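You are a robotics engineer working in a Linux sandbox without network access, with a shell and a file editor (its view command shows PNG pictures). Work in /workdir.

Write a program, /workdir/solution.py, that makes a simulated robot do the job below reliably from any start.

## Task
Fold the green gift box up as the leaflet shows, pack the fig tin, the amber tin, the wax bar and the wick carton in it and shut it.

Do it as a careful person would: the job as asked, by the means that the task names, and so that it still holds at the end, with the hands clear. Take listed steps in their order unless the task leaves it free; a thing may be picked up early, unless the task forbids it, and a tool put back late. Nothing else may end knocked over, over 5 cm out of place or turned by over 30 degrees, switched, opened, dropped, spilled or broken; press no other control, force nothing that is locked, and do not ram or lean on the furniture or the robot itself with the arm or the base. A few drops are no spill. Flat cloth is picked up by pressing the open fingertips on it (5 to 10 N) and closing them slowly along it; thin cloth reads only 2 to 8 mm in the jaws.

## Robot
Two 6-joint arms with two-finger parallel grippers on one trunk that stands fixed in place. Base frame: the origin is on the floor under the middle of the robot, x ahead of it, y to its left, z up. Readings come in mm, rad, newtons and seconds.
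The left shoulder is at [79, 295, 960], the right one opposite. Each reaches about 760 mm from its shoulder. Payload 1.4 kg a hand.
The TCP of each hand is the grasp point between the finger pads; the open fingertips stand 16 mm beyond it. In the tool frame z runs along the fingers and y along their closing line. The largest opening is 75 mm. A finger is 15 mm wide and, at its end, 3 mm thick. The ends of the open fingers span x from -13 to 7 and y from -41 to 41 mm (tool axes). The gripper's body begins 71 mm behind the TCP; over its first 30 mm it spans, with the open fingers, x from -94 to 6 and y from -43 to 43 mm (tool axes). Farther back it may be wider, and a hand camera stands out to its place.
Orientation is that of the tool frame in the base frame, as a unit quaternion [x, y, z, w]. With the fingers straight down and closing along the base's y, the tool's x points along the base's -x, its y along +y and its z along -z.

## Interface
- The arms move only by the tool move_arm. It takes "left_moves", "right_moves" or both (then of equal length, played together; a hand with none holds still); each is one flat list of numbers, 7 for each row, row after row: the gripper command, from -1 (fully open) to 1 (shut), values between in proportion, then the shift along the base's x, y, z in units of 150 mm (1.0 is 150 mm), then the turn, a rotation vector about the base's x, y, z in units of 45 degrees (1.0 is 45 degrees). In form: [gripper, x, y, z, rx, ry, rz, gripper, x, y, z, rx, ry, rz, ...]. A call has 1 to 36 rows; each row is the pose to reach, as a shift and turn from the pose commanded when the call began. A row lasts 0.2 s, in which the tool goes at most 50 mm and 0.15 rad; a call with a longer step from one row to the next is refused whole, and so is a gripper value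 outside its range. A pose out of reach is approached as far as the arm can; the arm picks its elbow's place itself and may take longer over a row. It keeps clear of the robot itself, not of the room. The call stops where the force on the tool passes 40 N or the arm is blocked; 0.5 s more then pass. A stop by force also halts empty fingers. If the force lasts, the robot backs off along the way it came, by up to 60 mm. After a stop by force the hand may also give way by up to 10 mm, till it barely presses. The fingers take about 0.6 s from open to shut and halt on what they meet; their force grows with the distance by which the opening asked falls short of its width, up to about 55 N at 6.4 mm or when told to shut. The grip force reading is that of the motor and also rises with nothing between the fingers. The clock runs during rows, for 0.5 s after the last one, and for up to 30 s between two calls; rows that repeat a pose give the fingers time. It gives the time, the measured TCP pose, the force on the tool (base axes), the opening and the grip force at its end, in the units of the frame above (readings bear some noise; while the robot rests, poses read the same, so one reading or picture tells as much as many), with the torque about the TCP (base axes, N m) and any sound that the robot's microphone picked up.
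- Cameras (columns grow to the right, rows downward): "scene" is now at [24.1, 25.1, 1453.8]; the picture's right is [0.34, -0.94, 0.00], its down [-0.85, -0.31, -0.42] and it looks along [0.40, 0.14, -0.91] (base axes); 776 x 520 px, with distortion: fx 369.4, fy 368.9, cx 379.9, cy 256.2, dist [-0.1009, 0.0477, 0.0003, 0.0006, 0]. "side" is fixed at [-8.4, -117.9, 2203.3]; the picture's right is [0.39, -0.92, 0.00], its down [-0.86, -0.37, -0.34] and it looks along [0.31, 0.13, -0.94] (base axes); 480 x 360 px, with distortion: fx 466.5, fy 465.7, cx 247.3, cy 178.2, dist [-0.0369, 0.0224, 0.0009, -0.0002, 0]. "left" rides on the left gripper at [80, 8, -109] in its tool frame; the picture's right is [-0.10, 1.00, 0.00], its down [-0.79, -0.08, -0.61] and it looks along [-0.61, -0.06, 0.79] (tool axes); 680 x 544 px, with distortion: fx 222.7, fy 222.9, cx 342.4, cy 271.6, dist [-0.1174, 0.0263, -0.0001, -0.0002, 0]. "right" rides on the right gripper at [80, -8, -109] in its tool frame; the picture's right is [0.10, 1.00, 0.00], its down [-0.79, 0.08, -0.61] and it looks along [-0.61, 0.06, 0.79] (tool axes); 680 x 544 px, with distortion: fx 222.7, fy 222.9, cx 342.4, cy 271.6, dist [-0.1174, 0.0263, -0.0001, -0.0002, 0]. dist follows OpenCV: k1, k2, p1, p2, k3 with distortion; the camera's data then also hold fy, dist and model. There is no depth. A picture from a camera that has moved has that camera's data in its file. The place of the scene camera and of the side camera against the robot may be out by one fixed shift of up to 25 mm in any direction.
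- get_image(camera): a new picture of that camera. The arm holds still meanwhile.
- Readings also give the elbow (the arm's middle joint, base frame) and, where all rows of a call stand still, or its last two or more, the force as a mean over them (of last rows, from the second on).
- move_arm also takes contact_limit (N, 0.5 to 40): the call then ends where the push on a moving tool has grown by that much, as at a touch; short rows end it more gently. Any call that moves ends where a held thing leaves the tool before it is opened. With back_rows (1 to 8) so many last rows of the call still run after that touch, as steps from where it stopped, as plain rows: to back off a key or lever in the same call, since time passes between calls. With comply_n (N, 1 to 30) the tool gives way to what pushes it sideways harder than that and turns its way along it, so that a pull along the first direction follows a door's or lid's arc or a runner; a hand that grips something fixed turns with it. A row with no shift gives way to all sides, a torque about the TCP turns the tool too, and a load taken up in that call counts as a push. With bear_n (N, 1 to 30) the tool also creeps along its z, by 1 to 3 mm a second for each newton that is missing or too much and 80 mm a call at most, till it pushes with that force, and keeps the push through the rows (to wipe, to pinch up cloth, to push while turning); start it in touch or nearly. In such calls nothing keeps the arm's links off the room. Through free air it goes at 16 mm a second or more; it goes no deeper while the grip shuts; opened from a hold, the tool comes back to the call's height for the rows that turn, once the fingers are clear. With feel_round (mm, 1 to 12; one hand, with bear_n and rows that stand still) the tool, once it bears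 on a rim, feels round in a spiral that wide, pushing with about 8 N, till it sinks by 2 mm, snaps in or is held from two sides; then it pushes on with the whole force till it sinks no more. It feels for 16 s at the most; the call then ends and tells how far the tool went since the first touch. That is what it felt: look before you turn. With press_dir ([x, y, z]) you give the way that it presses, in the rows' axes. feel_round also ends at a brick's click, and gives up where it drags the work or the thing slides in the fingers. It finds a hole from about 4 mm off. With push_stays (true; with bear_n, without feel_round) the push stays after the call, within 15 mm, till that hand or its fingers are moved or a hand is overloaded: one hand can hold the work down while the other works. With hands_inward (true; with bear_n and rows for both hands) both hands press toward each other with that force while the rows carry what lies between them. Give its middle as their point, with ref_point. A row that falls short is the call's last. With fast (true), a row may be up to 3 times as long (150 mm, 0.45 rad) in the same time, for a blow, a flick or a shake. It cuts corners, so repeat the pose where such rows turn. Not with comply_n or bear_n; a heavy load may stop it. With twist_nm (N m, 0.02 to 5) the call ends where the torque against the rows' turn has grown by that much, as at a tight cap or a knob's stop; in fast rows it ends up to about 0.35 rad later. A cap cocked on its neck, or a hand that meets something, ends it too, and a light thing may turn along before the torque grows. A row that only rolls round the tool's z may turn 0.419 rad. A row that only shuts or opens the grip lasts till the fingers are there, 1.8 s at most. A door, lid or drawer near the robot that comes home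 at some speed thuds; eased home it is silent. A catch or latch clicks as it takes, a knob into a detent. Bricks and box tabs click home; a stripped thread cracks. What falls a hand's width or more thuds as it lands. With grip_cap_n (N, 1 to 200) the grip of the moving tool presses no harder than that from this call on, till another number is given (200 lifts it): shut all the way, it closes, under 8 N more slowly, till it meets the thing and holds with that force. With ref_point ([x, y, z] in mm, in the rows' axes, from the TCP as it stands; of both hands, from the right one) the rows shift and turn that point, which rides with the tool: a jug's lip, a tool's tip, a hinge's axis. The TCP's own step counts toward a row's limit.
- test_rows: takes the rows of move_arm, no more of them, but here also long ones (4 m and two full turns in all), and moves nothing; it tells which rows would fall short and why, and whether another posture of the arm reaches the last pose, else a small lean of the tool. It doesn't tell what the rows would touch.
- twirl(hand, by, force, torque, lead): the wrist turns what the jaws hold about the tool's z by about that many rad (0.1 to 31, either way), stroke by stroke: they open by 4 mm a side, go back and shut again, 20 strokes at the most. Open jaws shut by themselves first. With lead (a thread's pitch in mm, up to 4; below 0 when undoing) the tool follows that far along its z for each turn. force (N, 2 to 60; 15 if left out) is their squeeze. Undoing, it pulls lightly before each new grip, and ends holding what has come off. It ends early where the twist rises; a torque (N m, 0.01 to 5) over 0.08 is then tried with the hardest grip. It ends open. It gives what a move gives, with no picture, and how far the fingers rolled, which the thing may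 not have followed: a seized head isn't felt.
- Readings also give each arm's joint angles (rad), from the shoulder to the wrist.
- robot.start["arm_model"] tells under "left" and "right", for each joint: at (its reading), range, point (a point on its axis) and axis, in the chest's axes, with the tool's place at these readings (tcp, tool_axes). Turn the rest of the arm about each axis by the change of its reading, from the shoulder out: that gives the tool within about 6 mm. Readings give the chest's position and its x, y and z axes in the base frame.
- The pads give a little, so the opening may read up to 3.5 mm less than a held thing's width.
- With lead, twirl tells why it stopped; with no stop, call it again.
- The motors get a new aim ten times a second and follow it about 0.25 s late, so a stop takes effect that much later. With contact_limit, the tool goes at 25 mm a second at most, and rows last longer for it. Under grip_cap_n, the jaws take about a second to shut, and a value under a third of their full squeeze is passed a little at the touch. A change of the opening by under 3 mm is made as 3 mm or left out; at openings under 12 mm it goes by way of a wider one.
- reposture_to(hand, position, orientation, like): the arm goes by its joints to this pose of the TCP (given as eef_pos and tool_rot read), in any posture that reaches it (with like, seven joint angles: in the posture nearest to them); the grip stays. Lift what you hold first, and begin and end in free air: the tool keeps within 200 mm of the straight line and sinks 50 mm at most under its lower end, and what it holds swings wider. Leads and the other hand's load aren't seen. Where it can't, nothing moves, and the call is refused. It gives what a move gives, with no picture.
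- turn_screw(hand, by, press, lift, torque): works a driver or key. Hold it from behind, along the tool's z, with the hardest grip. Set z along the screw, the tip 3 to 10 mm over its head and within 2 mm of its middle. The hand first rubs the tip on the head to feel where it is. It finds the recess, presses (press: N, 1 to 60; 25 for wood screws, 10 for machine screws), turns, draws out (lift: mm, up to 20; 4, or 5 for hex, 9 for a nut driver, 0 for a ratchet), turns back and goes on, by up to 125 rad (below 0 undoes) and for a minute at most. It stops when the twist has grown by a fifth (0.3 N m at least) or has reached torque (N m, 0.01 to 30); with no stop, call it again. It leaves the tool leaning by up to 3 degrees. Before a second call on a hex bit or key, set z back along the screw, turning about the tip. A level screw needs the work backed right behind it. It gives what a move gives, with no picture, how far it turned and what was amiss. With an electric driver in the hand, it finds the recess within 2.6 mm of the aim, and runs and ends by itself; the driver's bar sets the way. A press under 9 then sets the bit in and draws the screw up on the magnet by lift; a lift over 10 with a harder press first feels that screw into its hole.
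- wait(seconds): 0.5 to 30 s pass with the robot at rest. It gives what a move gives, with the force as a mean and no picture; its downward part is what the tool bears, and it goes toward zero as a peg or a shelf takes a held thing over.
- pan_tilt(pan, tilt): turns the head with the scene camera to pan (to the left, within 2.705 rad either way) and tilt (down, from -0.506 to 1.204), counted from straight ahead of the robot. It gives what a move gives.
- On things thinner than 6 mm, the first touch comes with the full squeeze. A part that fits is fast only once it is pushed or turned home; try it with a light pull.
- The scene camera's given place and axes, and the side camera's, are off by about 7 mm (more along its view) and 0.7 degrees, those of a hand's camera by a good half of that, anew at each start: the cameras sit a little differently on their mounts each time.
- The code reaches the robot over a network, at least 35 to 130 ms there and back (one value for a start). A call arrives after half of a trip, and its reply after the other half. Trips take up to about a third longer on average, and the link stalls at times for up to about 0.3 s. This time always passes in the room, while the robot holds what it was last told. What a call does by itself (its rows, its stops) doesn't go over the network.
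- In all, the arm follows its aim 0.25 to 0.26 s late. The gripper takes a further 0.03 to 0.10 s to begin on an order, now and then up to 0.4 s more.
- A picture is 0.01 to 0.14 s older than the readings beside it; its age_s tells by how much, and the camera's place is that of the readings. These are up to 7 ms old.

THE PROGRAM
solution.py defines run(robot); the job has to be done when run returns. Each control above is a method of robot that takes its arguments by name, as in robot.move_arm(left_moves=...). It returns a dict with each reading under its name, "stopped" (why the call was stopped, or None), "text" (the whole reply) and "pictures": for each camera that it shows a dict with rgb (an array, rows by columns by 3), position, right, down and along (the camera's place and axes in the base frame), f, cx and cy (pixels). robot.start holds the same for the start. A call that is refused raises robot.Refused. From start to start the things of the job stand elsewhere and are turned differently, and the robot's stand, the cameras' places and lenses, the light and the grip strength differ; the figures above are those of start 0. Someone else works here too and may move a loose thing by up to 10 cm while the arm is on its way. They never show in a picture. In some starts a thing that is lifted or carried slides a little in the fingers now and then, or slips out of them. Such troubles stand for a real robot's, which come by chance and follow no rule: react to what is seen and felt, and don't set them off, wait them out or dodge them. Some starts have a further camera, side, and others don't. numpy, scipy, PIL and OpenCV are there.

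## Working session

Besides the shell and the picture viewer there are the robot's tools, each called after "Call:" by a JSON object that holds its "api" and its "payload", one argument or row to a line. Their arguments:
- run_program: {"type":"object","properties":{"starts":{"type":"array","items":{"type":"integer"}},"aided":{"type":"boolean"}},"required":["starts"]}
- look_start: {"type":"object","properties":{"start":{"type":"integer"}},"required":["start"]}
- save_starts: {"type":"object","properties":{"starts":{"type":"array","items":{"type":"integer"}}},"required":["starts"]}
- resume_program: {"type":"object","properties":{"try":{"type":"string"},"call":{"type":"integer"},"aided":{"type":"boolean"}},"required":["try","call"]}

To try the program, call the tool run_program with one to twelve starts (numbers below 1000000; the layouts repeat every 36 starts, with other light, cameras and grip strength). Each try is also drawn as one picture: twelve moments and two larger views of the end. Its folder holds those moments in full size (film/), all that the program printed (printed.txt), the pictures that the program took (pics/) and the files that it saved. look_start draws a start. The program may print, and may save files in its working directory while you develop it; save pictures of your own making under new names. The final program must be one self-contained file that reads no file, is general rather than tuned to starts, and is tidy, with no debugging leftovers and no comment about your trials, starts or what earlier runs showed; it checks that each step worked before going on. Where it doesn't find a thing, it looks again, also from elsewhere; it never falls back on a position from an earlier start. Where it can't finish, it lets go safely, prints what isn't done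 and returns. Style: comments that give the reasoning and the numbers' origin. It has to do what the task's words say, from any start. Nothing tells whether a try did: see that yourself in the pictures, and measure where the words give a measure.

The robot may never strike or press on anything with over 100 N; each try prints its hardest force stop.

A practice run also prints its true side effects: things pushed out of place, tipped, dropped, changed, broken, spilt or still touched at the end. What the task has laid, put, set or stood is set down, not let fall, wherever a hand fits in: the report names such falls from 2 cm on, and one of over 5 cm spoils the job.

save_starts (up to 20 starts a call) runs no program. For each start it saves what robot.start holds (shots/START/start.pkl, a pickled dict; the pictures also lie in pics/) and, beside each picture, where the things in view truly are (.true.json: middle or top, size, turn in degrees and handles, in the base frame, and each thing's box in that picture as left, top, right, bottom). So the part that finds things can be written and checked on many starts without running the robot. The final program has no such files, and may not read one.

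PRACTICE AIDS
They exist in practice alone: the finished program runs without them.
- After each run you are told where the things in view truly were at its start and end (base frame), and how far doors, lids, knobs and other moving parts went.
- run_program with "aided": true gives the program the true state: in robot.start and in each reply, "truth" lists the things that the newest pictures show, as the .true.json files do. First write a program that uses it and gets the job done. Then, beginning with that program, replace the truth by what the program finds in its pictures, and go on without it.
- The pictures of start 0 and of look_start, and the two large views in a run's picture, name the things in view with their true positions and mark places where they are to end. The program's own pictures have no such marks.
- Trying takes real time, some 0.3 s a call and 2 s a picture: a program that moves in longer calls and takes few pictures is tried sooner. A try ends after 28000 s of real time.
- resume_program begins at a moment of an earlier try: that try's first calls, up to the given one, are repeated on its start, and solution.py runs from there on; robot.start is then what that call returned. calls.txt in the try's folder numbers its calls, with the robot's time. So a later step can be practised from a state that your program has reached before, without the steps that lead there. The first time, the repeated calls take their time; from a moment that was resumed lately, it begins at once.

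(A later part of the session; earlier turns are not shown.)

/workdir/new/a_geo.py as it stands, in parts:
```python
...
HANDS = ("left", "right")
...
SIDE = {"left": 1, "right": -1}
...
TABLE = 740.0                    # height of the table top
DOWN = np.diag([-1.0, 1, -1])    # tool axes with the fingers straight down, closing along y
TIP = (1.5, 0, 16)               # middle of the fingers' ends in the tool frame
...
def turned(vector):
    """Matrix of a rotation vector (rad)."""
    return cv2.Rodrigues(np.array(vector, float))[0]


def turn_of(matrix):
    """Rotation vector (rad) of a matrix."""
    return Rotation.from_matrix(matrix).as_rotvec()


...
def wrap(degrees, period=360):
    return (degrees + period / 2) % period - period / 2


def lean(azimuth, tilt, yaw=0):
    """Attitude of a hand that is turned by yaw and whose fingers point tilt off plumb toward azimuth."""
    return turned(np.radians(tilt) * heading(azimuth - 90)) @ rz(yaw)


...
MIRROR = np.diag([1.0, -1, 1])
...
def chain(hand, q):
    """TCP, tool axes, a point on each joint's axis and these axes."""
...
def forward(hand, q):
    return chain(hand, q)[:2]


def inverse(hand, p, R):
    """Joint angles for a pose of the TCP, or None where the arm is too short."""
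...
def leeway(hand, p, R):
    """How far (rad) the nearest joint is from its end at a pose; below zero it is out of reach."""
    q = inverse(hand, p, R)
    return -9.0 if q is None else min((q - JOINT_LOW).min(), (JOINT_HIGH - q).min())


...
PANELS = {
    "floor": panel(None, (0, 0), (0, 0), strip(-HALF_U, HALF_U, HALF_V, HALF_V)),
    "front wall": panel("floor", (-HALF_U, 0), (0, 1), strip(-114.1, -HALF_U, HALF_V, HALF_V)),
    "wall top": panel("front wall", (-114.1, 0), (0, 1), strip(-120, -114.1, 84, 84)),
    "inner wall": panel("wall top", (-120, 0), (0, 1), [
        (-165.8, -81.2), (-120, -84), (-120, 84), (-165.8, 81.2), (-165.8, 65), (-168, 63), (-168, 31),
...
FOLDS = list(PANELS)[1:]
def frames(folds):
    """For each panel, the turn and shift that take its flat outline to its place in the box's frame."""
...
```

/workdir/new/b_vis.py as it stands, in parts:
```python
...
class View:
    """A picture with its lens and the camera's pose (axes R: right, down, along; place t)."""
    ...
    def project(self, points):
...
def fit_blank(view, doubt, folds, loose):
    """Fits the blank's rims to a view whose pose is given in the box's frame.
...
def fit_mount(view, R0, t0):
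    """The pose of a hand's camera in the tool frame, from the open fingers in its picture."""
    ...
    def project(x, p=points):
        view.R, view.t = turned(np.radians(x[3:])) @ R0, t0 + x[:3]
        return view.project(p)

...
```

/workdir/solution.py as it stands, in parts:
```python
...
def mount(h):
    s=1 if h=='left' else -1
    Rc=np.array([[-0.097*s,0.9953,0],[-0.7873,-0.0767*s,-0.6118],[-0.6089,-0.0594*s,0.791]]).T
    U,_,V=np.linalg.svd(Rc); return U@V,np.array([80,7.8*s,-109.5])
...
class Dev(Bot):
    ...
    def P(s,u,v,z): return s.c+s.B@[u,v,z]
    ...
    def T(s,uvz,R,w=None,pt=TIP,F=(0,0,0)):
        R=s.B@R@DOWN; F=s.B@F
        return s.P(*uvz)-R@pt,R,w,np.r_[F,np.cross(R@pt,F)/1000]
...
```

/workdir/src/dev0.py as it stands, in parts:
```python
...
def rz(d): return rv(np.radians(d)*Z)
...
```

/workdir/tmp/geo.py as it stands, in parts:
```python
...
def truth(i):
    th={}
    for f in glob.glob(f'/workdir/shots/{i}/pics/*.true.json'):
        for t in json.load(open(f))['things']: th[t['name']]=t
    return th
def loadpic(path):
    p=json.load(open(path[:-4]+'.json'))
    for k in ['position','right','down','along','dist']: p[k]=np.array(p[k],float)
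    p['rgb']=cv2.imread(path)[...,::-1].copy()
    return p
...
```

```bash
cd /workdir/new
cat > c_rig.py <<'EOF'
# ---------------------------------------------------------------- the robot

# Measured on the arms: how far each joint trails its command (rad), and its stiffness (N m/rad).
FRICTION = np.array([0.005, 0.012, 0.008, 0.007, 0.006, 0.007])
STIFFNESS = np.array([80, 80, 80, 20, 20, 10.0])

# One Kalman filter holds all that the readings do not tell: each arm's fixed joint errors, a
# smaller part of them that only holds near the posture of the last look, the scene camera's error
# (mm, rad) and the box's pose (mm, rad).
FIXED = {"left": slice(0, 6), "right": slice(6, 12)}
LOCAL = {"left": slice(12, 18), "right": slice(18, 24)}
SCENE, BOX = slice(24, 30), slice(30, 36)
FIXED_SD = np.radians([1, 1, 1, 2.5, 2.5, 2.5])
LOCAL_SD = np.radians([0.15, 0.15, 0.2, 0.3, 0.3, 0.3])
SCENE_SD = np.repeat([15, np.radians(1)], 3)
VIEW_SD = np.repeat([0.4, np.radians(0.15)], 3)


class Blocked(Exception):
    """A move that ended early, by force or for lack of reach."""


class Rig:
    """Moves the hands to true poses, given in the box's frame, and keeps track of the box."""

    def __init__(self, robot):
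        self.robot = robot
        self.x = np.zeros(36)
        self.P = np.diag(np.r_[FIXED_SD, FIXED_SD, LOCAL_SD, LOCAL_SD, SCENE_SD, np.zeros(6)] ** 2)
        self.folds = dict.fromkeys(FOLDS, 0.0)
        self.read(robot.start)
        self.looked_at = dict(self.q)
        self.sent, self.aim, self.slack, self.mount = {}, {}, {}, {}
        for hand in HANDS:
            self.settle(hand, 75)

    def read(self, reply):
        self.reply = reply
        self.q = {hand: np.delete(np.array(reply[hand + "_joint angles"]), 2) for hand in HANDS}

    def reading(self, hand):
        return np.array(self.reply[hand + "_eef_pos"]), Rotation.from_quat(self.reply[hand + "_tool_rot"]).as_matrix()

    def opening(self, hand):
        return self.reply[hand + "_grip_width"]

    def force(self, hand):
        return np.array(self.reply.get(hand + "_mean force", self.reply[hand + "_ft_force"])) @ self.box()[0]

    def settle(self, hand, width):
        """Takes the hand's measured pose as the commanded one, as the robot does after a stop."""
        self.sent[hand] = self.reading(hand)
        self.aim[hand] = (*self.pose(hand), width, np.zeros(6))
        self.slack[hand] = np.zeros(6)

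    # ---- what is known

    def nearness(self, hand, q):
        return np.exp(-np.sum((q - self.looked_at[hand]) ** 2) / 1.5)

    def error(self, hand, q, x):
        return x[FIXED[hand]] + self.nearness(hand, q) * x[LOCAL[hand]]

    def pose(self, hand, x=None):
        """The true pose of a TCP in the base frame."""
        return forward(hand, self.q[hand] + self.error(hand, self.q[hand], self.x if x is None else x))

    def box(self, x=None):
        b = (self.x if x is None else x)[BOX]
        return turned([b[3], b[4], 0]) @ turned(b[5] * Z), b[:3] + TABLE * Z

    def where(self, hand, point=TIP):
        """A point of the tool in the box's frame."""
        (p, R), (B, origin) = self.pose(hand), self.box()
        return (p + R @ point - origin) @ B

    def attitude(self, hand):
        return self.box()[0].T @ self.aim[hand][1] @ DOWN

    def unsure(self, shift, turn):
        """Allows for the box having slid by about so many mm and degrees."""
        self.P[BOX, BOX] += np.diag([shift, shift, 0, 0, 0, np.radians(turn)]) ** 2

    def camera(self, name, view, x=None):
        """The true axes and place of a camera in the base frame."""
        x = self.x if x is None else x
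        if name == "scene":
            return turned(x[SCENE][3:]) @ view.given[0], view.given[1] + x[SCENE][:3]
        (p, R), (Rm, tm) = self.pose(name, x), self.mount[name]
        return R @ Rm, p + R @ tm

    def picture(self, name):
        view = View(self.robot.get_image(camera=name)["pictures"][name])
        view.given = view.R, view.t
        return view

    def look(self, name, loose=None, view=None):
        """Measures the box in a picture. Returns each rim point's panel and whether it was found."""
        view = view or self.picture(name)
        if name in HANDS:
            keep, part = self.nearness(name, self.q[name]), LOCAL[name]
            self.x[part] *= keep
            self.P[part] *= keep
            self.P[:, part] *= keep
            self.P[part, part] += np.diag((1 - keep ** 2) * LOCAL_SD ** 2)
            self.looked_at[name] = self.q[name]

        def relative(x):
            (R, t), (B, origin) = self.camera(name, view, x), self.box(x)
            return B.T @ R, (t - origin) @ B

        def change(x):
            R, t = relative(x)
            return np.r_[t - t0, turn_of(R @ R0.T)]

        view.R, view.t = R0, t0 = relative(self.x)
        H = np.stack([change(self.x + 1e-4 * e) / 1e-4 for e in np.eye(len(self.x))], 1)
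        doubt = H @ self.P @ H.T + np.diag(VIEW_SD ** 2)
        fit = fit_blank(view, doubt, self.folds, loose or {})
        self.last = view, fit
        if fit is None or fit[5].sum() < 25:
            return None
        correction, left_over, folds, sd = fit[:4]
        gain = self.P @ H.T @ np.linalg.inv(doubt)
        x0 = self.x
        for _ in range(3):
            self.x = self.x + gain @ (correction - change(self.x) + H @ (self.x - x0)) - (self.x - x0)
        self.P = self.P - gain @ (doubt - left_over) @ gain.T
        self.P = (self.P + self.P.T) / 2
        self.folds = folds
        return fit

    # ---- moving

    def at(self, place, attitude, width=None, point=TIP, push=(0, 0, 0)):
        """A waypoint: a point of the tool at a place in the box's frame, pushing there with a force."""
        B, origin = self.box()
        R, force = B @ attitude @ DOWN, B @ push
        return origin + B @ place - R @ point, R, width, np.r_[force, np.cross(R @ point, force) / 1000]

    def sample(self, ways, step, turn):
        """Cuts the hands' ways into rows that keep in time with each other."""
        rows, last = {hand: [] for hand in ways}, {hand: self.aim[hand] for hand in ways}
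        for k in range(max(map(len, ways.values()))):
            legs, n = {}, 1
            for hand, way in ways.items():
                a, (p, R, width, wrench) = last[hand], way[min(k, len(way) - 1)]
                last[hand] = b = p, R, a[2] if width is None else width, wrench
                legs[hand] = a, b, turn_of(R @ a[1].T)
                n = max(n, np.linalg.norm(p - a[0]) / step,
                        np.linalg.norm(legs[hand][2]) / turn + np.linalg.norm((wrench - a[3])[:3]) / 8)
            for hand, (a, b, r) in legs.items():
                rows[hand] += [(a[0] + (b[0] - a[0]) * f, turned(r * f) @ a[1], a[2] + (b[2] - a[2]) * f, a[3] + (b[3] - a[3]) * f)
                               for f in np.linspace(0, 1, int(np.ceil(n - 1e-6)) + 1)[1:]]
        return rows

    def commands(self, hand, rows):
        """The poses to command so that the soft arm gets to the rows' poses and pushes as asked."""
        def joints(p, R, _, wrench):
            q = inverse(hand, p, R)
            if q is None:
                raise Blocked(f"the {hand} arm is too short")
            _, _, points, axes = chain(hand, q)
            return q + (np.cross(axes, (p - points) / 1000) @ wrench[:3] + axes @ wrench[3:]) / STIFFNESS

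        before, out = joints(*self.aim[hand]), []
        for row in rows:
            q = joints(*row)
            self.slack[hand] = np.clip(self.slack[hand] + 3 * (q - before), -FRICTION, FRICTION)
            before = q
            out.append((*forward(hand, q - self.error(hand, q, self.x) + self.slack[hand]), 1 - row[2] / 37.5))
        return out

    def move(self, ways, step=30, turn=0.11, rest=1, **options):
        """Leads each hand through its waypoints, by at most step mm and turn rad a row."""
        rows = {hand: r + r[-1:] * rest for hand, r in self.sample(ways, step, turn).items()}
        commands = {hand: self.commands(hand, r) for hand, r in rows.items()}
        for first in range(0, len(next(iter(rows.values()))), 36):
            moves = {hand + "_moves": [float(v) for p, R, grip in c[first:first + 36] for v in (
                np.clip(grip, -1, 1), *(p - self.sent[hand][0]) / 150, *turn_of(R @ self.sent[hand][1].T) / (np.pi / 4))]
                for hand, c in commands.items()}
            self.read(self.robot.move_arm(**moves, **options))
            for hand in ways:
                self.sent[hand], self.aim[hand] = commands[hand][first:first + 36][-1][:2], rows[hand][first:first + 36][-1]
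            short = [hand for hand in ways if f"{hand} hand out of reach" in self.reply["text"]]
            if self.reply["stopped"] or short:
                for hand in ways:
                    self.settle(hand, self.aim[hand][2])
                raise Blocked(self.reply["stopped"] or f"the {short[0]} arm falls short")

    def jump(self, hand, waypoint):
        """Goes through free air by the joints; this also makes the commanded pose exactly known."""
        q = inverse(hand, *waypoint[:2])
        p, R = forward(hand, q - self.error(hand, q, self.x))
        self.read(self.robot.reposture_to(hand=hand, position=p.tolist(), orientation=Rotation.from_matrix(R).as_quat().tolist()))
        self.settle(hand, self.aim[hand][2])
        self.sent[hand], self.aim[hand] = (p, R), (*waypoint[:2], *self.aim[hand][2:])


EOF
cat > dev.py <<'EOF'
import pickle, glob
LOG=open('log.txt','w')
def log(*a): print(*a,file=LOG,flush=True)
np.set_printoptions(linewidth=200,formatter={'float':lambda x:'%.0f'%x})
def f1(v,n=1): return '['+' '.join('%.*f'%(n,x) for x in v)+']'
def short(n): return ''.join(w[0] for w in n.split())
LONG={short(n):n for n in FOLDS}; LONG.update(lf='flap',llw='left wing',rlw='right wing')
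def draw(view,folds,sc=1):
    im=cv2.resize(np.clip(view.rgb*min(2.2,150/np.percentile(view.rgb,75)),0,255).astype(np.uint8),None,fx=sc,fy=sc,interpolation=cv2.INTER_CUBIC)
    for n,(Rn,tn) in frames(folds).items():
        poly=PANELS[n][3]; pts=np.vstack([np.linspace(a,b,8) for a,b in zip(poly,np.roll(poly,-1,0))])
        uv=np.clip((view.project(np.c_[pts,0*pts[:,0]]@Rn.T+tn)+.5)*sc-.5,-5000,5000)
        cv2.polylines(im,[(uv*16).astype(np.int32)],True,(255,0,255),1,cv2.LINE_AA,4)
    return im
class Tap:
    def __init__(s,robot): s.r=robot; s.start=robot.start; s.Refused=robot.Refused; s.truth={}; s.n=0; s.take(robot.start)
    def take(s,r):
        t=r.get('truth') or []
        for t in t.get('things',[]) if isinstance(t,dict) else t: s.truth[t['name']]=t
    def __getattr__(s,k):
        def f(**kw):
            r=getattr(s.r,k)(**kw); s.n+=1; s.take(r); return r
        return f
class DevRig(Rig):
    quiet=False; cheat=False
    def load(s,run,name):
        d=pickle.load(open(sorted(glob.glob(f'/workdir/runs/{run}*/state_{name}.pkl'))[0],'rb')); tr=s.robot.truth
        s.robot.n=d.pop('_n'); s.robot.truth=d.pop('_truth'); s.robot.truth.update(tr); s.__dict__.update(d)
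    def save(s,name):
        d={k:v for k,v in s.__dict__.items() if k not in ('robot','reply','last','q')}; d['_n']=s.robot.n; d['_truth']=s.robot.truth
        pickle.dump(d,open(f'state_{name}.pkl','wb')); log('SAVED',name,'at call',s.robot.n)
    def tfolds(s):
        return {n[15:].replace('lid ','') :t['now'] for n,t in s.robot.truth.items() if n.startswith('green') and 'now' in t}
    def angles(s):
        return ' '.join('%s=%.0f'%(short(n),a) for n,a in sorted(s.tfolds().items()) if abs(a)>0.9)
    def tbox(s):
        b=s.robot.truth.get('green gift box')
        if not b: return ''
        B,o=s.box(); return 'box %s %.1f off %s %.1f%s'%(o[:2],np.degrees(s.x[35]),f1(o+.75*Z-b['centre']),wrap(np.degrees(s.x[35])-b['yaw']-90),' tilt %s'%b['tilt'] if b['tilt'] else '')
    def look(s,name,loose=None,view=None):
        if s.cheat: s.folds.update(s.tfolds())
        p0=s.where(name) if name in HANDS else 0
        fit=Rig.look(s,name,loose,view); v,f=s.last
        pickle.dump((name,v.R,v.t,s.folds,s.tfolds(),s.q,s.x,s.robot.truth.get('green gift box')),open('look_%03d.pkl'%s.robot.n,'wb'))
        tf=s.tfolds()
        log('   look',s.robot.n,name,'FAILED' if fit is None else '','%d/%d'%(f[5].sum(),len(f[5])) if f else '','moved '+f1(s.where(name)-p0) if name in HANDS else '',s.tbox(),
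            ' '.join('%s=%.0f~%.0f(%.0f)'%(short(n),f[2][n],f[3][n],tf.get(n,np.nan)) for n in loose or ()) if f else '')
        return fit
    def move(s,ways,note='',pt=TIP,**kw):
        B,o=s.box(); rows=s.sample(ways,kw.get('step',30),kw.get('turn',.11))
        for h in rows:
            m=min(leeway(h,*r[:2]) for r in rows[h])
            if m<0.04: log('LIMIT',h,round(m,2))
        try: Rig.move(s,ways,**kw)
        finally:
            r=s.reply
            extra=[l[:170].replace('hand out of reach, approached as far as the arm can','SHORT') for l in r['text'].split('\n') if not l.startswith(('t:','left_','right_','chest','head','left joints','right joints'))]
            for h in rows:
                p,R=rows[h][-1][:2]
                if not s.quiet or extra or note: log(s.robot.n,note,h[0],(p+R@pt-o)@B,'is',s.where(h,pt),'F',s.force(h),'w%.1f g%.0f'%(s.opening(h),r[h+'_grip_force']),extra or '',s.angles())
def start(robot,state=None):
    r=DevRig(Tap(robot))
    if state: r.load(*state)
    return r
EOF
cat > /workdir/mk.sh <<'EOF'
cd /workdir/new; cat a_geo.py b_vis.py c_rig.py d_*.py dev.py ../tmp/e.py > /workdir/solution.py
EOF
cat > d_steps.py <<'EOF'
EOF
cat > /workdir/tmp/e.py <<'EOF'
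def run(robot):
    r=start(robot); r.quiet=True
    for h in HANDS:
        v=View(robot.start['pictures'][h]); p,R=r.reading(h); r.mount[h]=fit_mount(v,R.T@v.R,(v.t-p)@R)[:2]
    b=r.robot.truth['green gift box']; r.x[BOX]=[*b['centre'][:2],0,0,0,np.radians(b['yaw']+90)]
    r.unsure(.3,.3); r.P[32,32]=.3**2
    for h in HANDS:
        s=SIDE[h]; r.jump(h,r.at((0,s*230,150),np.eye(3)))
    for h in HANDS:
        s=SIDE[h]
        for p,R in [((0,100,130),lean(0,0)),((0,130,40),lean(-90,35)),((-20,40,50),lean(90,15)),((-100,80,60),lean(-70,25,-100)),((100,60,50),lean(-45,30)),((20,60,50),lean(0,0,-70)),((-60,30,50),lean(0,35)),((60,100,70),lean(-90,20,40)),((-20,0,30),lean(-90,20)),((0,140,30),lean(0,0))]:
            M=MIRROR if s<0 else np.eye(3)
            r.move({h:[r.at(M@p,M@R@M)]},step=40); r.look(h)
        log(h,f1(np.degrees(r.x[FIXED[h]]),2),f1(np.degrees(np.sqrt(np.diag(r.P)[FIXED[h]])),2))
        r.move({h:[r.at((0,s*230,120),np.eye(3))]})
    r.look('scene'); log(f1(r.x[SCENE][:3]),f1(np.degrees(r.x[SCENE][3:]),2))
    r.save('begin')
EOF
cd /workdir; sh mk.sh; python -c "
exec(open('/workdir/solution.py').read())"; rm -f log.txt
```

```text
(no output)
```

Call:
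{"api": "run_program", "payload": {
  "starts": [13],
  "aided": true
}}

```text
start 13: the program crashed; ended at 4 s after 5 calls; force stops 0; side effects: none; picture: runs/024_start13/film.png
truly, at the start (base frame, mm): green gift box middle [398.0, -27.0, 741.0], turned -88.0 degrees; fig tin middle [269.0, -210.0, 749.0], turned -6.0 degrees; green gift box inside top [400.0, -27.0, 742.0], turned -88.0 degrees; amber tin middle [400.0, -235.0, 749.0], turned 120.0 degrees; wax bar middle [327.0, 194.0, 749.0], turned -88.0 degrees; wick carton middle [246.0, 240.0, 749.0], turned -96.0 degrees; green gift box right side middle [403.0, -138.0, 741.0], turned to -0.0 degrees (shut 90.0, open 0.0); green gift box right front ear middle [311.0, -141.0, 741.0], turned to -0.0 degrees (shut 90.0, open 0.0); green gift box left side middle [394.0, 83.0, 741.0], turned to -0.0 degrees (shut 90.0, open 0.0); green gift box left front ear middle [302.0, 80.0, 741.0], turned to -0.0 degrees (shut 90.0, open 0.0); green gift box right back ear middle [492.0, -134.0, 741.0], turned to 0.0 degrees (shut 90.0, open 0.0); green gift box front wall middle [308.0, -31.0, 741.0], turned to -0.0 degrees (shut 90.0, open 0.0); green gift box left back ear middle [483.0, 87.0, 741.0], turned to 0.0 degrees (shut 90.0, open 0.0); green gift box wall top middle [281.0, -32.0, 741.0], turned to -0.0 degrees (shut 90.0, open 0.0); green gift box inner wall middle [254.0, -33.0, 741.0], turned to -0.0 degrees (shut 90.0, open 0.0); green gift box back wall middle [488.0, -24.0, 741.0], turned to -0.0 degrees (shut 90.0, open 0.0)
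truly, at the end (base frame, mm): green gift box middle [398.0, -27.0, 741.0], turned -88.0 degrees; fig tin middle [269.0, -210.0, 749.0], turned -6.0 degrees; green gift box inside top [400.0, -27.0, 742.0], turned -88.0 degrees; amber tin middle [400.0, -235.0, 749.0], turned 120.0 degrees; wax bar middle [327.0, 194.0, 749.0], turned -88.0 degrees; wick carton middle [246.0, 240.0, 749.0], turned -96.0 degrees; green gift box left side middle [394.0, 83.0, 741.0], turned to -0.0 degrees (shut 90.0, open 0.0); green gift box left back ear middle [483.0, 87.0, 741.0], turned to 0.0 degrees (shut 90.0, open 0.0); green gift box left front ear middle [302.0, 80.0, 741.0], turned to -0.0 degrees (shut 90.0, open 0.0); green gift box back wall middle [488.0, -24.0, 741.0], turned to -0.0 degrees (shut 90.0, open 0.0); green gift box front wall middle [308.0, -31.0, 741.0], turned to -0.0 degrees (shut 90.0, open 0.0); green gift box right side middle [403.0, -138.0, 741.0], turned to -0.0 degrees (shut 90.0, open 0.0); green gift box wall top middle [281.0, -32.0, 741.0], turned to -0.0 degrees (shut 90.0, open 0.0); green gift box left lid wing middle [573.0, 80.0, 741.0], turned to 0.0 degrees (shut 90.0, open 0.0); green gift box right back ear middle [492.0, -134.0, 741.0], turned to 0.0 degrees (shut 90.0, open 0.0); green gift box right front ear middle [311.0, -141.0, 741.0], turned to -0.0 degrees (shut 90.0, open 0.0)
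truly, parts that move: green gift box right side turns from 90 (shut) to 0 (open) degrees: -0 at the start, -0 to -0 on the way, -0 at the end; green gift box right front ear turns from 90 (shut) to 0 (open) degrees: -0 at the start, -0 to -0 on the way, -0 at the end; green gift box left side turns from 90 (shut) to 0 (open) degrees: -0 at the start, -0 to -0 on the way, -0 at the end; green gift box left front ear turns from 90 (shut) to 0 (open) degrees: -0 at the start, -0 to -0 on the way, -0 at the end; green gift box right back ear turns from 90 (shut) to 0 (open) degrees: 0 at the start, 0 to 0 on the way, 0 at the end; green gift box front wall turns from 90 (shut) to 0 (open) degrees: -0 at the start, -0 to -0 on the way, -0 at the end; green gift box left back ear turns from 90 (shut) to 0 (open) degrees: 0 at the start, 0 to 0 on the way, 0 at the end; green gift box wall top turns from 90 (shut) to 0 (open) degrees: -0 at the start, -0 to -0 on the way, -0 at the end
Traceback (most recent call last):
  File "solution.py", line 695, in run
    r.move({h:[r.at(M@p,M@R@M)]},step=40); r.look(h)
    ~~~~~~^^^^^^^^^^^^^^^^^^^^^^^^^^^^^^^
  File "solution.py", line 672, in move
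    try: Rig.move(s,ways,**kw)
         ~~~~~~~~^^^^^^^^^^^^^
  File "solution.py", line 601, in move
    self.read(self.robot.move_arm(**moves, **options))
              ~~~~~~~~~~~~~~~~~~~^^^^^^^^^^^^^^^^^^^^
  File "solution.py", line 640, in f
    r=getattr(s.r,k)(**kw); s.n+=1; s.take(r); return r
Refused: row 1 steps farther than a row can; nothing moved
```

```bash
cd /workdir; ./L 0
```

```text
   look 4 left  251/332 moved [3.5 10.2 -3.0] box [398 -27] 2.2 off [-0.1 0.0 -0.3] 0.2 
```

```bash
cd /workdir/new; python - <<'EOF'
s=open('c_rig.py').read()
s=s.replace('''        view = view or self.picture(name)
        if name in HANDS:
''','''        view = view or self.picture(name)
        errors = {hand: self.error(hand, self.q[hand], self.x) for hand in HANDS}
        if name in HANDS:
''')
s=s.replace('''        self.folds = folds
        return fit
''','''        self.folds = folds
        for hand, (p, R, *rest) in self.aim.items():
            q = inverse(hand, p, R) + self.error(hand, self.q[hand], self.x) - errors[hand]
            self.aim[hand] = (*forward(hand, q), *rest)
        return fit
''')
open('c_rig.py','w').write(s)
EOF
cd ..; sed -i 's/step=40/step=35/' tmp/e.py; sh mk.sh
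```

```text
(no output)
```

Call:
{"api": "run_program", "payload": {
  "starts": [13],
  "aided": true
}}

```text
start 13: the program ran to its end; ended at 62 s after 45 calls; force stops 0; side effects: none; picture: runs/025_start13/film.png
truly, at the start (base frame, mm): green gift box middle [398.0, -27.0, 741.0], turned -88.0 degrees; fig tin middle [269.0, -210.0, 749.0], turned -6.0 degrees; green gift box inside top [400.0, -27.0, 742.0], turned -88.0 degrees; amber tin middle [400.0, -235.0, 749.0], turned 120.0 degrees; wax bar middle [327.0, 194.0, 749.0], turned -88.0 degrees; wick carton middle [246.0, 240.0, 749.0], turned -96.0 degrees; green gift box right side middle [403.0, -138.0, 741.0], turned to -0.0 degrees (shut 90.0, open 0.0); green gift box right front ear middle [311.0, -141.0, 741.0], turned to -0.0 degrees (shut 90.0, open 0.0); green gift box left side middle [394.0, 83.0, 741.0], turned to -0.0 degrees (shut 90.0, open 0.0); green gift box left front ear middle [302.0, 80.0, 741.0], turned to -0.0 degrees (shut 90.0, open 0.0); green gift box right back ear middle [492.0, -134.0, 741.0], turned to 0.0 degrees (shut 90.0, open 0.0); green gift box front wall middle [308.0, -31.0, 741.0], turned to -0.0 degrees (shut 90.0, open 0.0); green gift box left back ear middle [483.0, 87.0, 741.0], turned to 0.0 degrees (shut 90.0, open 0.0); green gift box wall top middle [281.0, -32.0, 741.0], turned to -0.0 degrees (shut 90.0, open 0.0); green gift box inner wall middle [254.0, -33.0, 741.0], turned to -0.0 degrees (shut 90.0, open 0.0); green gift box back wall middle [488.0, -24.0, 741.0], turned to -0.0 degrees (shut 90.0, open 0.0)
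truly, at the end (base frame, mm): green gift box middle [398.0, -27.0, 741.0], turned -88.0 degrees; fig tin middle [269.0, -210.0, 749.0], turned -6.0 degrees; green gift box inside top [400.0, -27.0, 742.0], turned -88.0 degrees; amber tin middle [400.0, -235.0, 749.0], turned 120.0 degrees; wax bar middle [327.0, 194.0, 749.0], turned -88.0 degrees; wick carton middle [246.0, 240.0, 749.0], turned -96.0 degrees; green gift box right side middle [403.0, -138.0, 741.0], turned to -0.0 degrees (shut 90.0, open 0.0); green gift box left side middle [394.0, 83.0, 741.0], turned to -0.0 degrees (shut 90.0, open 0.0); green gift box right back ear middle [492.0, -134.0, 741.0], turned to 0.0 degrees (shut 90.0, open 0.0); green gift box left back ear middle [483.0, 87.0, 741.0], turned to 0.0 degrees (shut 90.0, open 0.0); green gift box left front ear middle [302.0, 80.0, 741.0], turned to -0.0 degrees (shut 90.0, open 0.0); green gift box right front ear middle [311.0, -141.0, 741.0], turned to -0.0 degrees (shut 90.0, open 0.0); green gift box right lid wing middle [581.0, -121.0, 741.0], turned to 0.0 degrees (shut 90.0, open 0.0); green gift box left lid wing middle [573.0, 80.0, 741.0], turned to 0.0 degrees (shut 90.0, open 0.0); green gift box back wall middle [488.0, -24.0, 741.0], turned to -0.0 degrees (shut 90.0, open 0.0); green gift box front wall middle [308.0, -31.0, 741.0], turned to -0.0 degrees (shut 90.0, open 0.0)
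truly, parts that move: green gift box right side turns from 90 (shut) to 0 (open) degrees: -0 at the start, -0 to -0 on the way, -0 at the end; green gift box right front ear turns from 90 (shut) to 0 (open) degrees: -0 at the start, -0 to -0 on the way, -0 at the end; green gift box left side turns from 90 (shut) to 0 (open) degrees: -0 at the start, -0 to -0 on the way, -0 at the end; green gift box left front ear turns from 90 (shut) to 0 (open) degrees: -0 at the start, -0 to -0 on the way, -0 at the end; green gift box right back ear turns from 90 (shut) to 0 (open) degrees: 0 at the start, 0 to 0 on the way, 0 at the end; green gift box front wall turns from 90 (shut) to 0 (open) degrees: -0 at the start, -0 to -0 on the way, -0 at the end; green gift box left back ear turns from 90 (shut) to 0 (open) degrees: 0 at the start, 0 to 0 on the way, 0 at the end; green gift box wall top turns from 90 (shut) to 0 (open) degrees: -0 at the start, -0 to -0 on the way, -0 at the end
```

```bash
cd /workdir; ./L 0
```

```text
   look 4 left  251/332 moved [3.5 10.2 -3.0] box [398 -27] 2.2 off [-0.1 0.0 -0.3] 0.2 
   look 6 left  220/327 moved [-1.8 -4.3 1.2] box [398 -27] 2.6 off [-0.2 0.1 -0.3] 0.6 
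   look 8 left  142/357 moved [3.0 -0.1 1.6] box [398 -27] 2.6 off [-0.3 0.1 -0.3] 0.6 
   look 10 left  237/311 moved [-3.1 8.1 -4.1] box [398 -27] 3.3 off [-0.4 0.2 -0.2] 1.3 
   look 12 left  152/217 moved [-1.0 -2.2 0.7] box [398 -27] 3.4 off [-0.4 0.2 -0.2] 1.4 
   look 14 left  216/363 moved [2.3 0.4 0.4] box [398 -27] 3.4 off [-0.5 0.2 -0.2] 1.4 
   look 16 left  229/335 moved [-0.4 4.1 -1.5] box [397 -27] 3.5 off [-0.5 0.2 -0.3] 1.5 
   look 18 left  178/283 moved [-1.6 -2.4 0.7] box [397 -27] 3.5 off [-0.5 0.2 -0.3] 1.5 
   look 20 left  109/336 moved [1.5 1.2 0.6] box [397 -27] 3.6 off [-0.6 0.3 -0.3] 1.6 
   look 22 left  170/284 moved [0.6 -1.9 -0.2] box [397 -27] 3.6 off [-0.6 0.3 -0.2] 1.6 
left [-1.27 1.47 -1.60 2.98 0.03 2.62] [0.08 0.11 0.17 0.18 0.14 0.19]
   look 25 right  254/331 moved [3.7 -6.9 -3.3] box [397 -27] 3.5 off [-0.7 0.2 -0.3] 1.5 
   look 27 right  212/325 moved [-0.1 5.0 2.5] box [397 -27] 3.4 off [-0.9 0.2 -0.3] 1.4 
   look 29 right  141/349 moved [3.6 -4.7 0.6] box [397 -27] 3.3 off [-1.0 0.2 -0.3] 1.3 
   look 31 right  226/311 moved [-6.4 -9.1 -5.5] box [397 -27] 3.0 off [-1.4 0.2 -0.2] 1.0 
   look 33 right  159/219 moved [-1.8 5.2 1.9] box [397 -27] 2.9 off [-1.5 0.2 -0.2] 0.9 
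   look 35 right  223/363 moved [2.9 -1.8 0.6] box [396 -27] 2.9 off [-1.5 0.1 -0.2] 0.9 
   look 37 right  206/334 moved [-0.0 -4.5 -1.3] box [396 -27] 2.8 off [-1.6 0.1 -0.2] 0.8 
   look 39 right  183/286 moved [0.8 4.3 1.7] box [396 -27] 2.8 off [-1.8 0.1 -0.2] 0.8 
   look 41 right  112/337 moved [0.4 -3.3 0.4] box [396 -27] 2.7 off [-1.9 0.0 -0.3] 0.7 
   look 43 right  170/286 moved [2.0 2.7 0.4] box [396 -27] 2.7 off [-1.9 0.0 -0.2] 0.7 
right [-0.49 1.64 -1.86 2.35 1.04 -0.93] [0.08 0.12 0.18 0.18 0.14 0.17]
   look 45 scene  310/313  box [396 -27] 2.6 off [-1.9 0.0 -0.3] 0.6 
[13.0 -17.6 14.3] [-0.07 0.64 0.31]
SAVED begin at call 45
```

```bash
cd /workdir; cat > tmp/lib.py <<'EOF'
import os,sys,json,glob,pickle; sys.path.insert(0,'/workdir/tmp'); os.chdir('/workdir/tmp')
for _f in ['a_geo','b_vis','c_rig']+sorted(os.path.basename(f)[:-3] for f in glob.glob('/workdir/new/d_*.py'))+['dev']: exec(open(f'/workdir/new/{_f}.py').read())
os.chdir('/workdir')
from geo import load,truth,loadpic
def rundir(n): return sorted(glob.glob(f'/workdir/runs/{n}*'))[-1]
def looks(n):
    d=rundir(n); pics=[f for f in sorted(glob.glob(d+'/pics/*.png')) if '/000_' not in f]
    for f,p in zip(sorted(glob.glob(d+'/look_*.pkl')),pics):
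        L=pickle.load(open(f,'rb')); assert L[0] in p,(f,p)
        v=View(loadpic(p)); v.given=v.R,v.t; v.R,v.t=L[1:3]
        yield (int(f[-7:-4]),v)+L
EOF
cat > tmp/an.py <<'EOF'
from lib import *
st=pickle.load(open(rundir('025')+'/state_begin.pkl','rb'))
def grav(h,q):
    p,R,pts,ax=chain(h,q); ms=[(1,(pts[1]+pts[2])/2,1.0),(2,(pts[2]+pts[3])/2,1.0),(3,(pts[3]+pts[4])/2,.3),(5,p-R@[20,0,100],.8)]
    return np.array([sum(np.cross(c-pts[j],-9.81*m*Z)@ax[j]/1000 for k,c,m in ms if k>=j) for j in range(6)])
for n,v,name,R,t,folds,tf,q,x,b in looks('025'):
    if name=='scene': continue
    t0=v.t.copy()
    f=fit_blank(v,np.diag(np.repeat([4,.03],3)**2),folds,{})
    B=rz(2.2); o=np.array([398,-27,740.]); Rm,tm=st['mount'][name]
    Rt=B@v.R@Rm.T; p=o+B@v.t-Rt@tm
    print(n,name[0],f[5].sum(),f1(v.t-t0),'dq',f1(np.degrees(inverse(name,p,Rt)-q[name]),2),'tau',f1(grav(name,q[name]),2))
EOF
python tmp/an.py
```

```text
4 l 256 [2.3 -2.0 2.0] dq [-1.55 3.02 -4.29 4.21 -0.00 1.06] tau [0.00 8.13 3.76 -0.16 0.10 0.00]
6 l 222 [0.8 -0.1 1.3] dq [-0.85 2.63 -4.13 5.32 -0.00 1.28] tau [0.00 6.97 3.04 0.08 0.32 -0.11]
8 l 155 [3.4 -0.4 0.4] dq [-1.52 3.53 -6.00 5.19 0.28 1.16] tau [0.00 9.51 3.61 -0.30 0.04 0.04]
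10 l 237 [0.7 0.5 -0.4] dq [-2.52 1.49 -1.04 2.87 -1.20 -0.07] tau [0.00 4.59 3.34 0.44 -0.06 0.05]
12 l 160 [-0.4 -1.3 1.4] dq [-0.89 2.28 -3.50 4.50 -0.37 1.55] tau [0.00 8.33 3.91 0.48 0.14 -0.07]
14 l 220 [2.0 -0.3 0.6] dq [-1.60 2.58 -3.87 4.10 -0.18 1.02] tau [0.00 9.17 3.73 -0.10 -0.09 0.00]
16 l 236 [1.8 0.5 0.1] dq [-2.19 1.09 -0.56 1.73 -0.59 0.37] tau [0.00 6.51 3.44 0.35 -0.12 -0.00]
18 l 189 [0.6 -1.8 1.5] dq [-0.79 2.99 -4.74 5.56 -0.07 1.36] tau [0.00 8.22 3.71 0.11 0.31 -0.06]
20 l 119 [2.0 -0.6 0.3] dq [-1.51 2.23 -3.38 4.76 -0.06 1.15] tau [0.00 8.29 3.58 0.18 0.24 -0.07]
22 l 170 [0.3 0.0 -0.1] dq [-1.20 2.54 -3.52 3.88 -0.18 1.10] tau [0.00 7.74 3.25 -0.12 0.09 -0.00]
25 r 260 [2.1 1.7 1.7] dq [-0.56 2.44 -3.25 2.76 0.90 -0.63] tau [0.00 7.75 3.72 -0.17 0.07 -0.00]
27 r 215 [1.3 -0.1 1.6] dq [0.01 1.92 -2.88 2.93 0.72 0.03] tau [0.00 7.35 2.99 -0.13 0.31 -0.11]
29 r 146 [1.3 -1.7 -0.3] dq [-0.87 2.36 -3.46 3.00 1.52 -0.72] tau [0.00 8.58 3.44 -0.28 0.01 0.04]
31 r 234 [2.0 -1.3 -0.4] dq [-1.39 1.78 -1.33 2.34 0.60 -1.70] tau [0.00 3.69 3.25 0.40 -0.02 0.04]
33 r 157 [0.7 1.1 1.4] dq [-0.20 1.86 -2.66 3.24 0.82 -0.50] tau [0.00 8.11 3.83 0.43 0.17 -0.07]
35 r 224 [0.8 -0.1 0.1] dq [-0.97 2.06 -2.77 2.62 0.91 -0.70] tau [0.00 8.49 3.60 -0.10 -0.11 0.00]
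37 r 234 [1.0 -4.1 -1.4] dq [-1.64 1.55 -0.80 0.86 0.69 -1.94] tau [0.00 5.23 3.23 0.44 -0.08 -0.01]
39 r 195 [2.7 2.2 2.0] dq [-0.10 2.45 -3.85 3.64 0.97 -0.33] tau [0.00 8.39 3.65 -0.02 0.32 -0.06]
41 r 116 [1.2 -0.0 0.2] dq [-0.85 1.94 -2.81 3.34 1.29 -0.66] tau [0.00 7.84 3.35 0.06 0.25 -0.07]
43 r 173 [1.1 -0.0 -0.5] dq [-0.36 2.03 -2.84 2.59 0.91 -0.37] tau [0.00 7.55 3.20 -0.15 0.07 -0.00]
```

```bash
cd /workdir; cat > tmp/an.py <<'EOF'
from lib import *
from scipy.optimize import least_squares
st=pickle.load(open(rundir('025')+'/state_begin.pkl','rb'))
def grav(h,q):
    p,R,pts,ax=chain(h,q); ms=[(1,(pts[1]+pts[2])/2,1.0),(2,(pts[2]+pts[3])/2,1.0),(3,(pts[3]+pts[4])/2,.3),(5,p-R@[20,0,100],.8)]
    return np.array([sum(np.cross(c-pts[j],-9.81*m*Z)@ax[j]/1000 for k,c,m in ms if k>=j) for j in range(6)])
D={h:[] for h in HANDS}
for n,v,name,R,t,folds,tf,q,x,b in looks('025'):
    if name=='scene': continue
    f=fit_blank(v,np.diag(np.repeat([4,.03],3)**2),folds,{});f=fit_blank(v,np.diag(np.repeat([4,.03],3)**2),folds,{})
    B=rz(2.2); o=np.array([398,-27,740.]); Rm,tm=st['mount'][name]
    Rt=B@v.R@Rm.T; p=o+B@v.t-Rt@tm; p0,R0=forward(name,q[name])
    D[name].append((q[name],p,Rt,grav(name,q[name])))
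    print(n,name[0],f[5].sum(),'dp',f1(p-p0),f1((p-p0)@R0),'dr',f1(np.degrees(turn_of(Rt@R0.T))),f1(np.degrees(turn_of(R0.T@Rt))),'sd',f1(np.sqrt(np.diag(f[1]))[:3]),f1(np.degrees(np.sqrt(np.diag(f[1]))[3:]),2))
for use in ([],['tool'],['base'],['flex'],['lash'],['tool','base'],['tool','flex'],['tool','base','flex','lash','rot']):
  for h in HANDS:
    def res(x):
        out=[]
        for q,p,R,tau in D[h]:
            pm,Rm=forward(h,q+np.radians(x[:6]+('flex' in use)*x[12:18]*tau/[5,5,3,.3,.3,.1]+('lash' in use)*x[18:24]*np.tanh(tau/.03)))
            pm=pm+('tool' in use)*Rm@x[6:9]+('base' in use)*x[9:12]
            if 'rot' in use: Rb=turned(np.radians(x[24:27])); pm=Rb@(pm-[0,0,960])+[0,0,960]; Rm=Rb@Rm@turned(np.radians(x[27:30]))
            out.append(np.r_[pm-p,np.degrees(turn_of(Rm@R.T))*3])
        return np.array(out)
    s=least_squares(lambda x:np.r_[res(x).ravel(),x/np.r_[[3]*6,[5]*6,[1]*18]],np.zeros(30)); r=res(s.x)
    print(use,h[0],'rms',f1(r.std(0)),'dq',f1(s.x[:6]),f1(s.x[6:][np.abs(s.x[6:])>1e-4]))
EOF
python tmp/an.py
```

```text
4 l 256 dp [5.2 8.7 -1.3] [-5.5 8.6 1.3] dr [1.6 2.6 2.6] [-1.7 2.5 -2.6] sd [0.8 0.9 0.7] [0.18 0.14 0.07]
6 l 221 dp [2.9 4.1 -1.6] [-2.8 4.3 -0.9] dr [1.0 4.4 1.9] [-1.1 2.6 -4.1] sd [0.6 0.2 0.7] [0.12 0.10 0.08]
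8 l 156 dp [6.9 9.7 -0.7] [-6.9 9.3 3.0] dr [2.1 1.5 2.6] [-2.1 2.1 -2.1] sd [0.5 0.8 0.2] [0.18 0.13 0.07]
10 l 237 dp [2.8 13.6 -7.3] [15.6 -0.9 1.2] dr [1.8 3.0 2.0] [2.3 1.8 -2.7] sd [0.5 0.3 0.4] [0.09 0.08 0.09]
12 l 158 dp [0.9 5.5 -6.3] [1.3 7.4 3.7] dr [0.7 3.6 2.1] [-1.7 2.7 -2.8] sd [0.9 0.8 0.8] [0.22 0.11 0.15]
14 l 220 dp [3.9 11.6 -2.7] [9.8 7.5 2.4] dr [1.7 2.3 2.6] [1.5 2.4 -2.6] sd [0.7 0.4 0.3] [0.12 0.10 0.05]
16 l 234 dp [6.9 13.7 -7.0] [-1.6 13.8 9.6] dr [1.3 1.7 2.3] [-2.4 1.7 -1.1] sd [0.4 0.4 0.3] [0.12 0.06 0.08]
18 l 188 dp [2.3 4.9 -2.7] [-5.2 2.9 0.9] dr [1.1 4.1 2.1] [-3.0 1.6 -3.3] sd [0.8 0.9 0.8] [0.21 0.13 0.09]
20 l 119 dp [4.8 10.2 -4.0] [-4.6 11.0 0.3] dr [2.1 3.3 2.6] [-2.2 2.2 -3.5] sd [0.6 1.3 0.5] [0.30 0.11 0.12]
22 l 170 dp [2.5 6.3 -2.4] [-2.3 6.3 2.4] dr [1.1 2.7 2.3] [-1.2 2.6 -2.3] sd [0.6 0.3 0.6] [0.11 0.14 0.08]
25 r 261 dp [4.2 -5.5 -1.9] [-3.9 -5.8 1.8] dr [-1.7 1.4 0.1] [1.6 1.5 -0.1] sd [0.8 0.9 0.7] [0.18 0.13 0.07]
27 r 215 dp [2.3 -1.4 -2.3] [-2.2 -2.6 1.1] dr [-1.0 1.9 -0.0] [0.9 1.6 1.1] sd [0.6 0.2 0.7] [0.12 0.10 0.08]
29 r 146 dp [6.9 -8.6 -1.3] [-6.5 -8.3 3.5] dr [-2.4 0.8 0.0] [2.3 0.8 -0.3] sd [0.6 0.8 0.3] [0.18 0.14 0.09]
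31 r 234 dp [2.9 -9.7 -5.3] [11.4 0.0 0.9] dr [-2.3 1.2 -0.1] [-1.6 2.0 0.3] sd [0.6 0.3 0.4] [0.09 0.08 0.10]
33 r 157 dp [0.7 -4.2 -6.4] [1.7 -6.4 3.9] dr [-1.7 1.9 -0.2] [1.7 1.9 0.3] sd [0.9 0.9 0.8] [0.22 0.11 0.15]
35 r 224 dp [5.3 -8.7 -2.6] [6.8 -7.7 2.5] dr [-1.8 1.0 -0.3] [-0.4 2.1 0.3] sd [0.7 0.4 0.3] [0.12 0.10 0.05]
37 r 230 dp [6.8 -12.1 -6.3] [-1.7 -12.7 8.3] dr [-2.8 0.5 -0.3] [2.4 0.7 -1.3] sd [0.4 0.4 0.3] [0.12 0.06 0.08]
39 r 199 dp [2.2 -2.7 -3.0] [-4.0 -1.6 1.8] dr [-1.5 1.9 0.1] [2.3 0.6 0.6] sd [0.8 0.8 0.7] [0.19 0.13 0.09]
41 r 116 dp [4.9 -8.7 -4.6] [-4.4 -10.0 1.1] dr [-2.3 1.3 -0.4] [2.3 1.1 0.9] sd [0.6 1.3 0.5] [0.32 0.11 0.12]
43 r 172 dp [3.2 -4.4 -2.1] [-2.9 -4.6 2.0] dr [-1.5 1.4 0.0] [1.4 1.4 0.0] sd [0.6 0.3 0.7] [0.11 0.14 0.08]
[] l rms [2.2 4.0 1.4 0.7 1.2 0.6] dq [-1.3 1.8 -2.3 3.3 -0.1 1.3] []
[] r rms [2.0 3.9 1.8 0.7 0.8 0.6] dq [-0.6 1.6 -2.0 2.4 1.0 -0.5] []
['tool'] l rms [2.4 3.7 1.1 0.8 1.3 0.6] dq [-1.5 1.5 -2.0 3.4 -0.1 1.1] [-0.8 -2.3 1.0]
['tool'] r rms [2.2 3.6 1.3 0.7 1.0 0.7] dq [-0.8 1.2 -1.8 2.6 1.0 -0.8] [-0.7 2.4 2.4]
['base'] l rms [1.1 0.9 0.7 0.6 0.4 0.6] dq [-0.1 -0.1 1.1 2.1 -0.0 2.4] [15.5 1.6 0.1]
['base'] r rms [1.1 0.7 0.8 0.8 0.4 0.6] dq [0.1 -0.5 1.9 0.8 1.0 0.0] [14.4 1.6 0.4]
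['flex'] l rms [0.9 2.9 0.7 2.2 0.7 0.7] dq [-1.3 2.9 -1.6 3.6 0.1 1.2] [-0.5 -1.1 0.6 -0.7 -0.2]
['flex'] r rms [1.0 2.7 0.8 1.7 0.9 0.9] dq [-0.6 2.7 -1.7 2.5 1.4 -0.6] [-0.6 -0.6 0.5 -1.0 -0.3]
['lash'] l rms [1.4 3.3 1.4 1.6 0.7 0.7] dq [-1.4 1.8 -2.4 3.6 0.0 1.2] [0.2 -0.3 0.5 -0.3 -0.1]
['lash'] r rms [1.5 2.6 1.6 1.3 1.1 0.8] dq [-0.6 1.6 -2.0 2.7 1.2 -0.6] [0.2 -0.2 0.5 -0.6 -0.2]
['tool', 'base'] l rms [1.0 0.9 0.7 0.6 0.4 0.6] dq [-0.1 -0.2 1.2 2.1 -0.0 2.4] [-0.4 0.1 -0.2 15.6 1.6 -0.3]
['tool', 'base'] r rms [1.0 0.8 0.8 0.8 0.5 0.6] dq [0.0 -0.5 1.8 0.8 1.0 -0.1] [-0.1 0.5 -0.1 14.2 1.7 0.2]
['tool', 'flex'] l rms [1.1 2.7 0.6 2.2 0.8 0.7] dq [-1.5 2.1 -1.3 3.8 0.1 1.1] [-0.4 -1.1 2.5 -0.3 -1.2 0.6 -0.6 -0.2]
['tool', 'flex'] r rms [0.8 2.5 0.7 1.5 1.0 0.8] dq [-0.8 1.5 -1.2 3.0 1.3 -0.8] [-0.2 1.3 3.7 -0.1 -1.0 0.7 -0.7 -0.2]
['tool', 'base', 'flex', 'lash', 'rot'] l rms [0.8 0.9 0.6 0.3 0.3 0.5] dq [-1.4 0.2 0.6 2.3 -0.4 2.2] [0.0 0.1 1.0 8.1 4.2 0.2 0.1 0.2 0.1 0.2 0.1 0.0 0.1 0.1 0.0 -0.0 -0.3 -0.5 -1.4 -0.3 -0.1 -0.2]
['tool', 'base', 'flex', 'lash', 'rot'] r rms [0.6 0.6 0.5 0.3 0.2 0.5] dq [-1.1 0.6 0.8 1.4 0.5 0.1] [-0.1 0.0 0.8 6.5 -0.9 -0.8 0.2 0.2 0.2 0.3 0.1 0.1 0.1 0.0 -0.1 -0.0 0.2 -1.3 1.2 0.1 -0.2 0.0]
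```

```bash
cd /workdir; sed -i 's/r.unsure(.3,.3); r.P\[32,32\]=.3\*\*2/r.unsure(15,2); r.P[32,32]=3**2/' tmp/e.py; cat > tmp/an.py <<'EOF'
from lib import *
import types,sys
LOG=sys.stdout
st=pickle.load(open(rundir('025')+'/state_begin.pkl','rb'))
r=start(types.SimpleNamespace(start=load(13),Refused=None)); r.mount=st['mount']; r.robot.truth=st['_truth']
r.x[BOX]=[398,-27,0,0,0,np.radians(2)]; r.unsure(15,2); r.P[32,32]=9
os.chdir('tmp')
for n,v,name,R,t,folds,tf,q,x,b in looks('025'):
    r.q=q; r.robot.n=n; r.look(name,view=v)
for h in HANDS: log(h,f1(np.degrees(r.x[FIXED[h]]),2),f1(np.degrees(np.sqrt(np.diag(r.P)[FIXED[h]])),2))
log(f1(r.x[SCENE][:3]),f1(np.degrees(r.x[SCENE][3:]),2))
EOF
python tmp/an.py; rm tmp/look_*
```

```text
(no output)
```

```bash
cd /workdir; cat tmp/log.txt; sed -i "s/^os.chdir('\/workdir')/os.chdir('\/workdir'); LOG=sys.stdout/" tmp/lib.py; sed -i 's/^from lib import \*/exec(open("\/workdir\/tmp\/lib.py").read())/' tmp/an.py
```

```text
   look 4 left  254/332 moved [5.1 8.9 -1.2] box [384 -28] 1.5 off [-14.3 -0.9 -0.5] -0.5 
   look 6 left  220/327 moved [-0.9 -1.5 0.4] box [384 -27] 2.4 off [-14.1 -0.1 -0.2] 0.4 
   look 8 left  155/356 moved [-0.0 -0.4 -0.8] box [385 -27] 2.5 off [-13.5 -0.4 -0.4] 0.5 
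   look 10 left  236/310 moved [-2.1 0.5 -0.6] box [385 -27] 2.7 off [-13.4 -0.2 -0.3] 0.7 
   look 12 left  154/218 moved [-0.9 -0.2 -0.2] box [385 -27] 2.7 off [-13.4 -0.1 -0.3] 0.7 
   look 14 left  219/363 moved [0.8 0.8 -0.9] box [385 -27] 2.7 off [-13.3 -0.5 -0.4] 0.7 
   look 16 left  234/336 moved [-0.6 1.0 -0.9] box [385 -27] 2.6 off [-13.2 -0.5 -0.3] 0.6 
   look 18 left  181/284 moved [-1.6 -0.2 0.5] box [385 -27] 2.6 off [-13.2 -0.4 -0.1] 0.6 
   look 20 left  120/338 moved [1.6 0.4 -0.1] box [385 -27] 2.6 off [-13.4 -0.4 0.0] 0.6 
   look 22 left  172/284 moved [0.5 -1.3 -0.3] box [385 -27] 2.6 off [-13.4 -0.2 0.1] 0.6 
   look 25 right  260/331 moved [-9.1 -5.7 -1.4] box [386 -26] 2.8 off [-12.3 0.8 0.1] 0.8 
   look 27 right  215/325 moved [-0.3 1.2 0.8] box [385 -27] 2.7 off [-13.0 0.2 0.1] 0.7 
   look 29 right  146/347 moved [1.2 -2.1 -1.0] box [385 -27] 2.6 off [-13.3 0.0 0.1] 0.6 
   look 31 right  234/311 moved [-2.2 -1.7 -0.4] box [384 -27] 2.5 off [-13.6 0.1 -0.7] 0.5 
   look 33 right  158/220 moved [-1.8 1.0 -0.2] box [384 -27] 2.5 off [-13.7 0.1 -0.7] 0.5 
   look 35 right  226/363 moved [1.2 -1.0 -0.9] box [384 -27] 2.5 off [-13.6 0.2 -0.8] 0.5 
   look 37 right  232/331 moved [0.5 -1.7 -1.2] box [384 -27] 2.5 off [-13.7 0.0 -0.3] 0.5 
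   look 39 right  196/286 moved [-0.1 0.9 1.3] box [384 -27] 2.5 off [-13.8 -0.1 -0.2] 0.5 
   look 41 right  116/337 moved [0.8 -1.5 -0.6] box [384 -27] 2.5 off [-13.9 -0.3 -0.2] 0.5 
   look 43 right  172/284 moved [1.2 1.8 0.1] box [384 -27] 2.5 off [-14.1 -0.4 -0.1] 0.5 
   look 45 scene  310/313  box [384 -27] 2.5 off [-14.1 -0.3 -0.2] 0.5 
left [-0.34 -0.04 0.94 2.18 -0.03 2.41] [0.14 0.21 0.29 0.24 0.14 0.18]
right [0.20 -0.31 1.38 1.10 1.05 -0.13] [0.15 0.22 0.31 0.26 0.14 0.17]
[1.3 -17.1 14.6] [-0.05 0.67 0.12]
```

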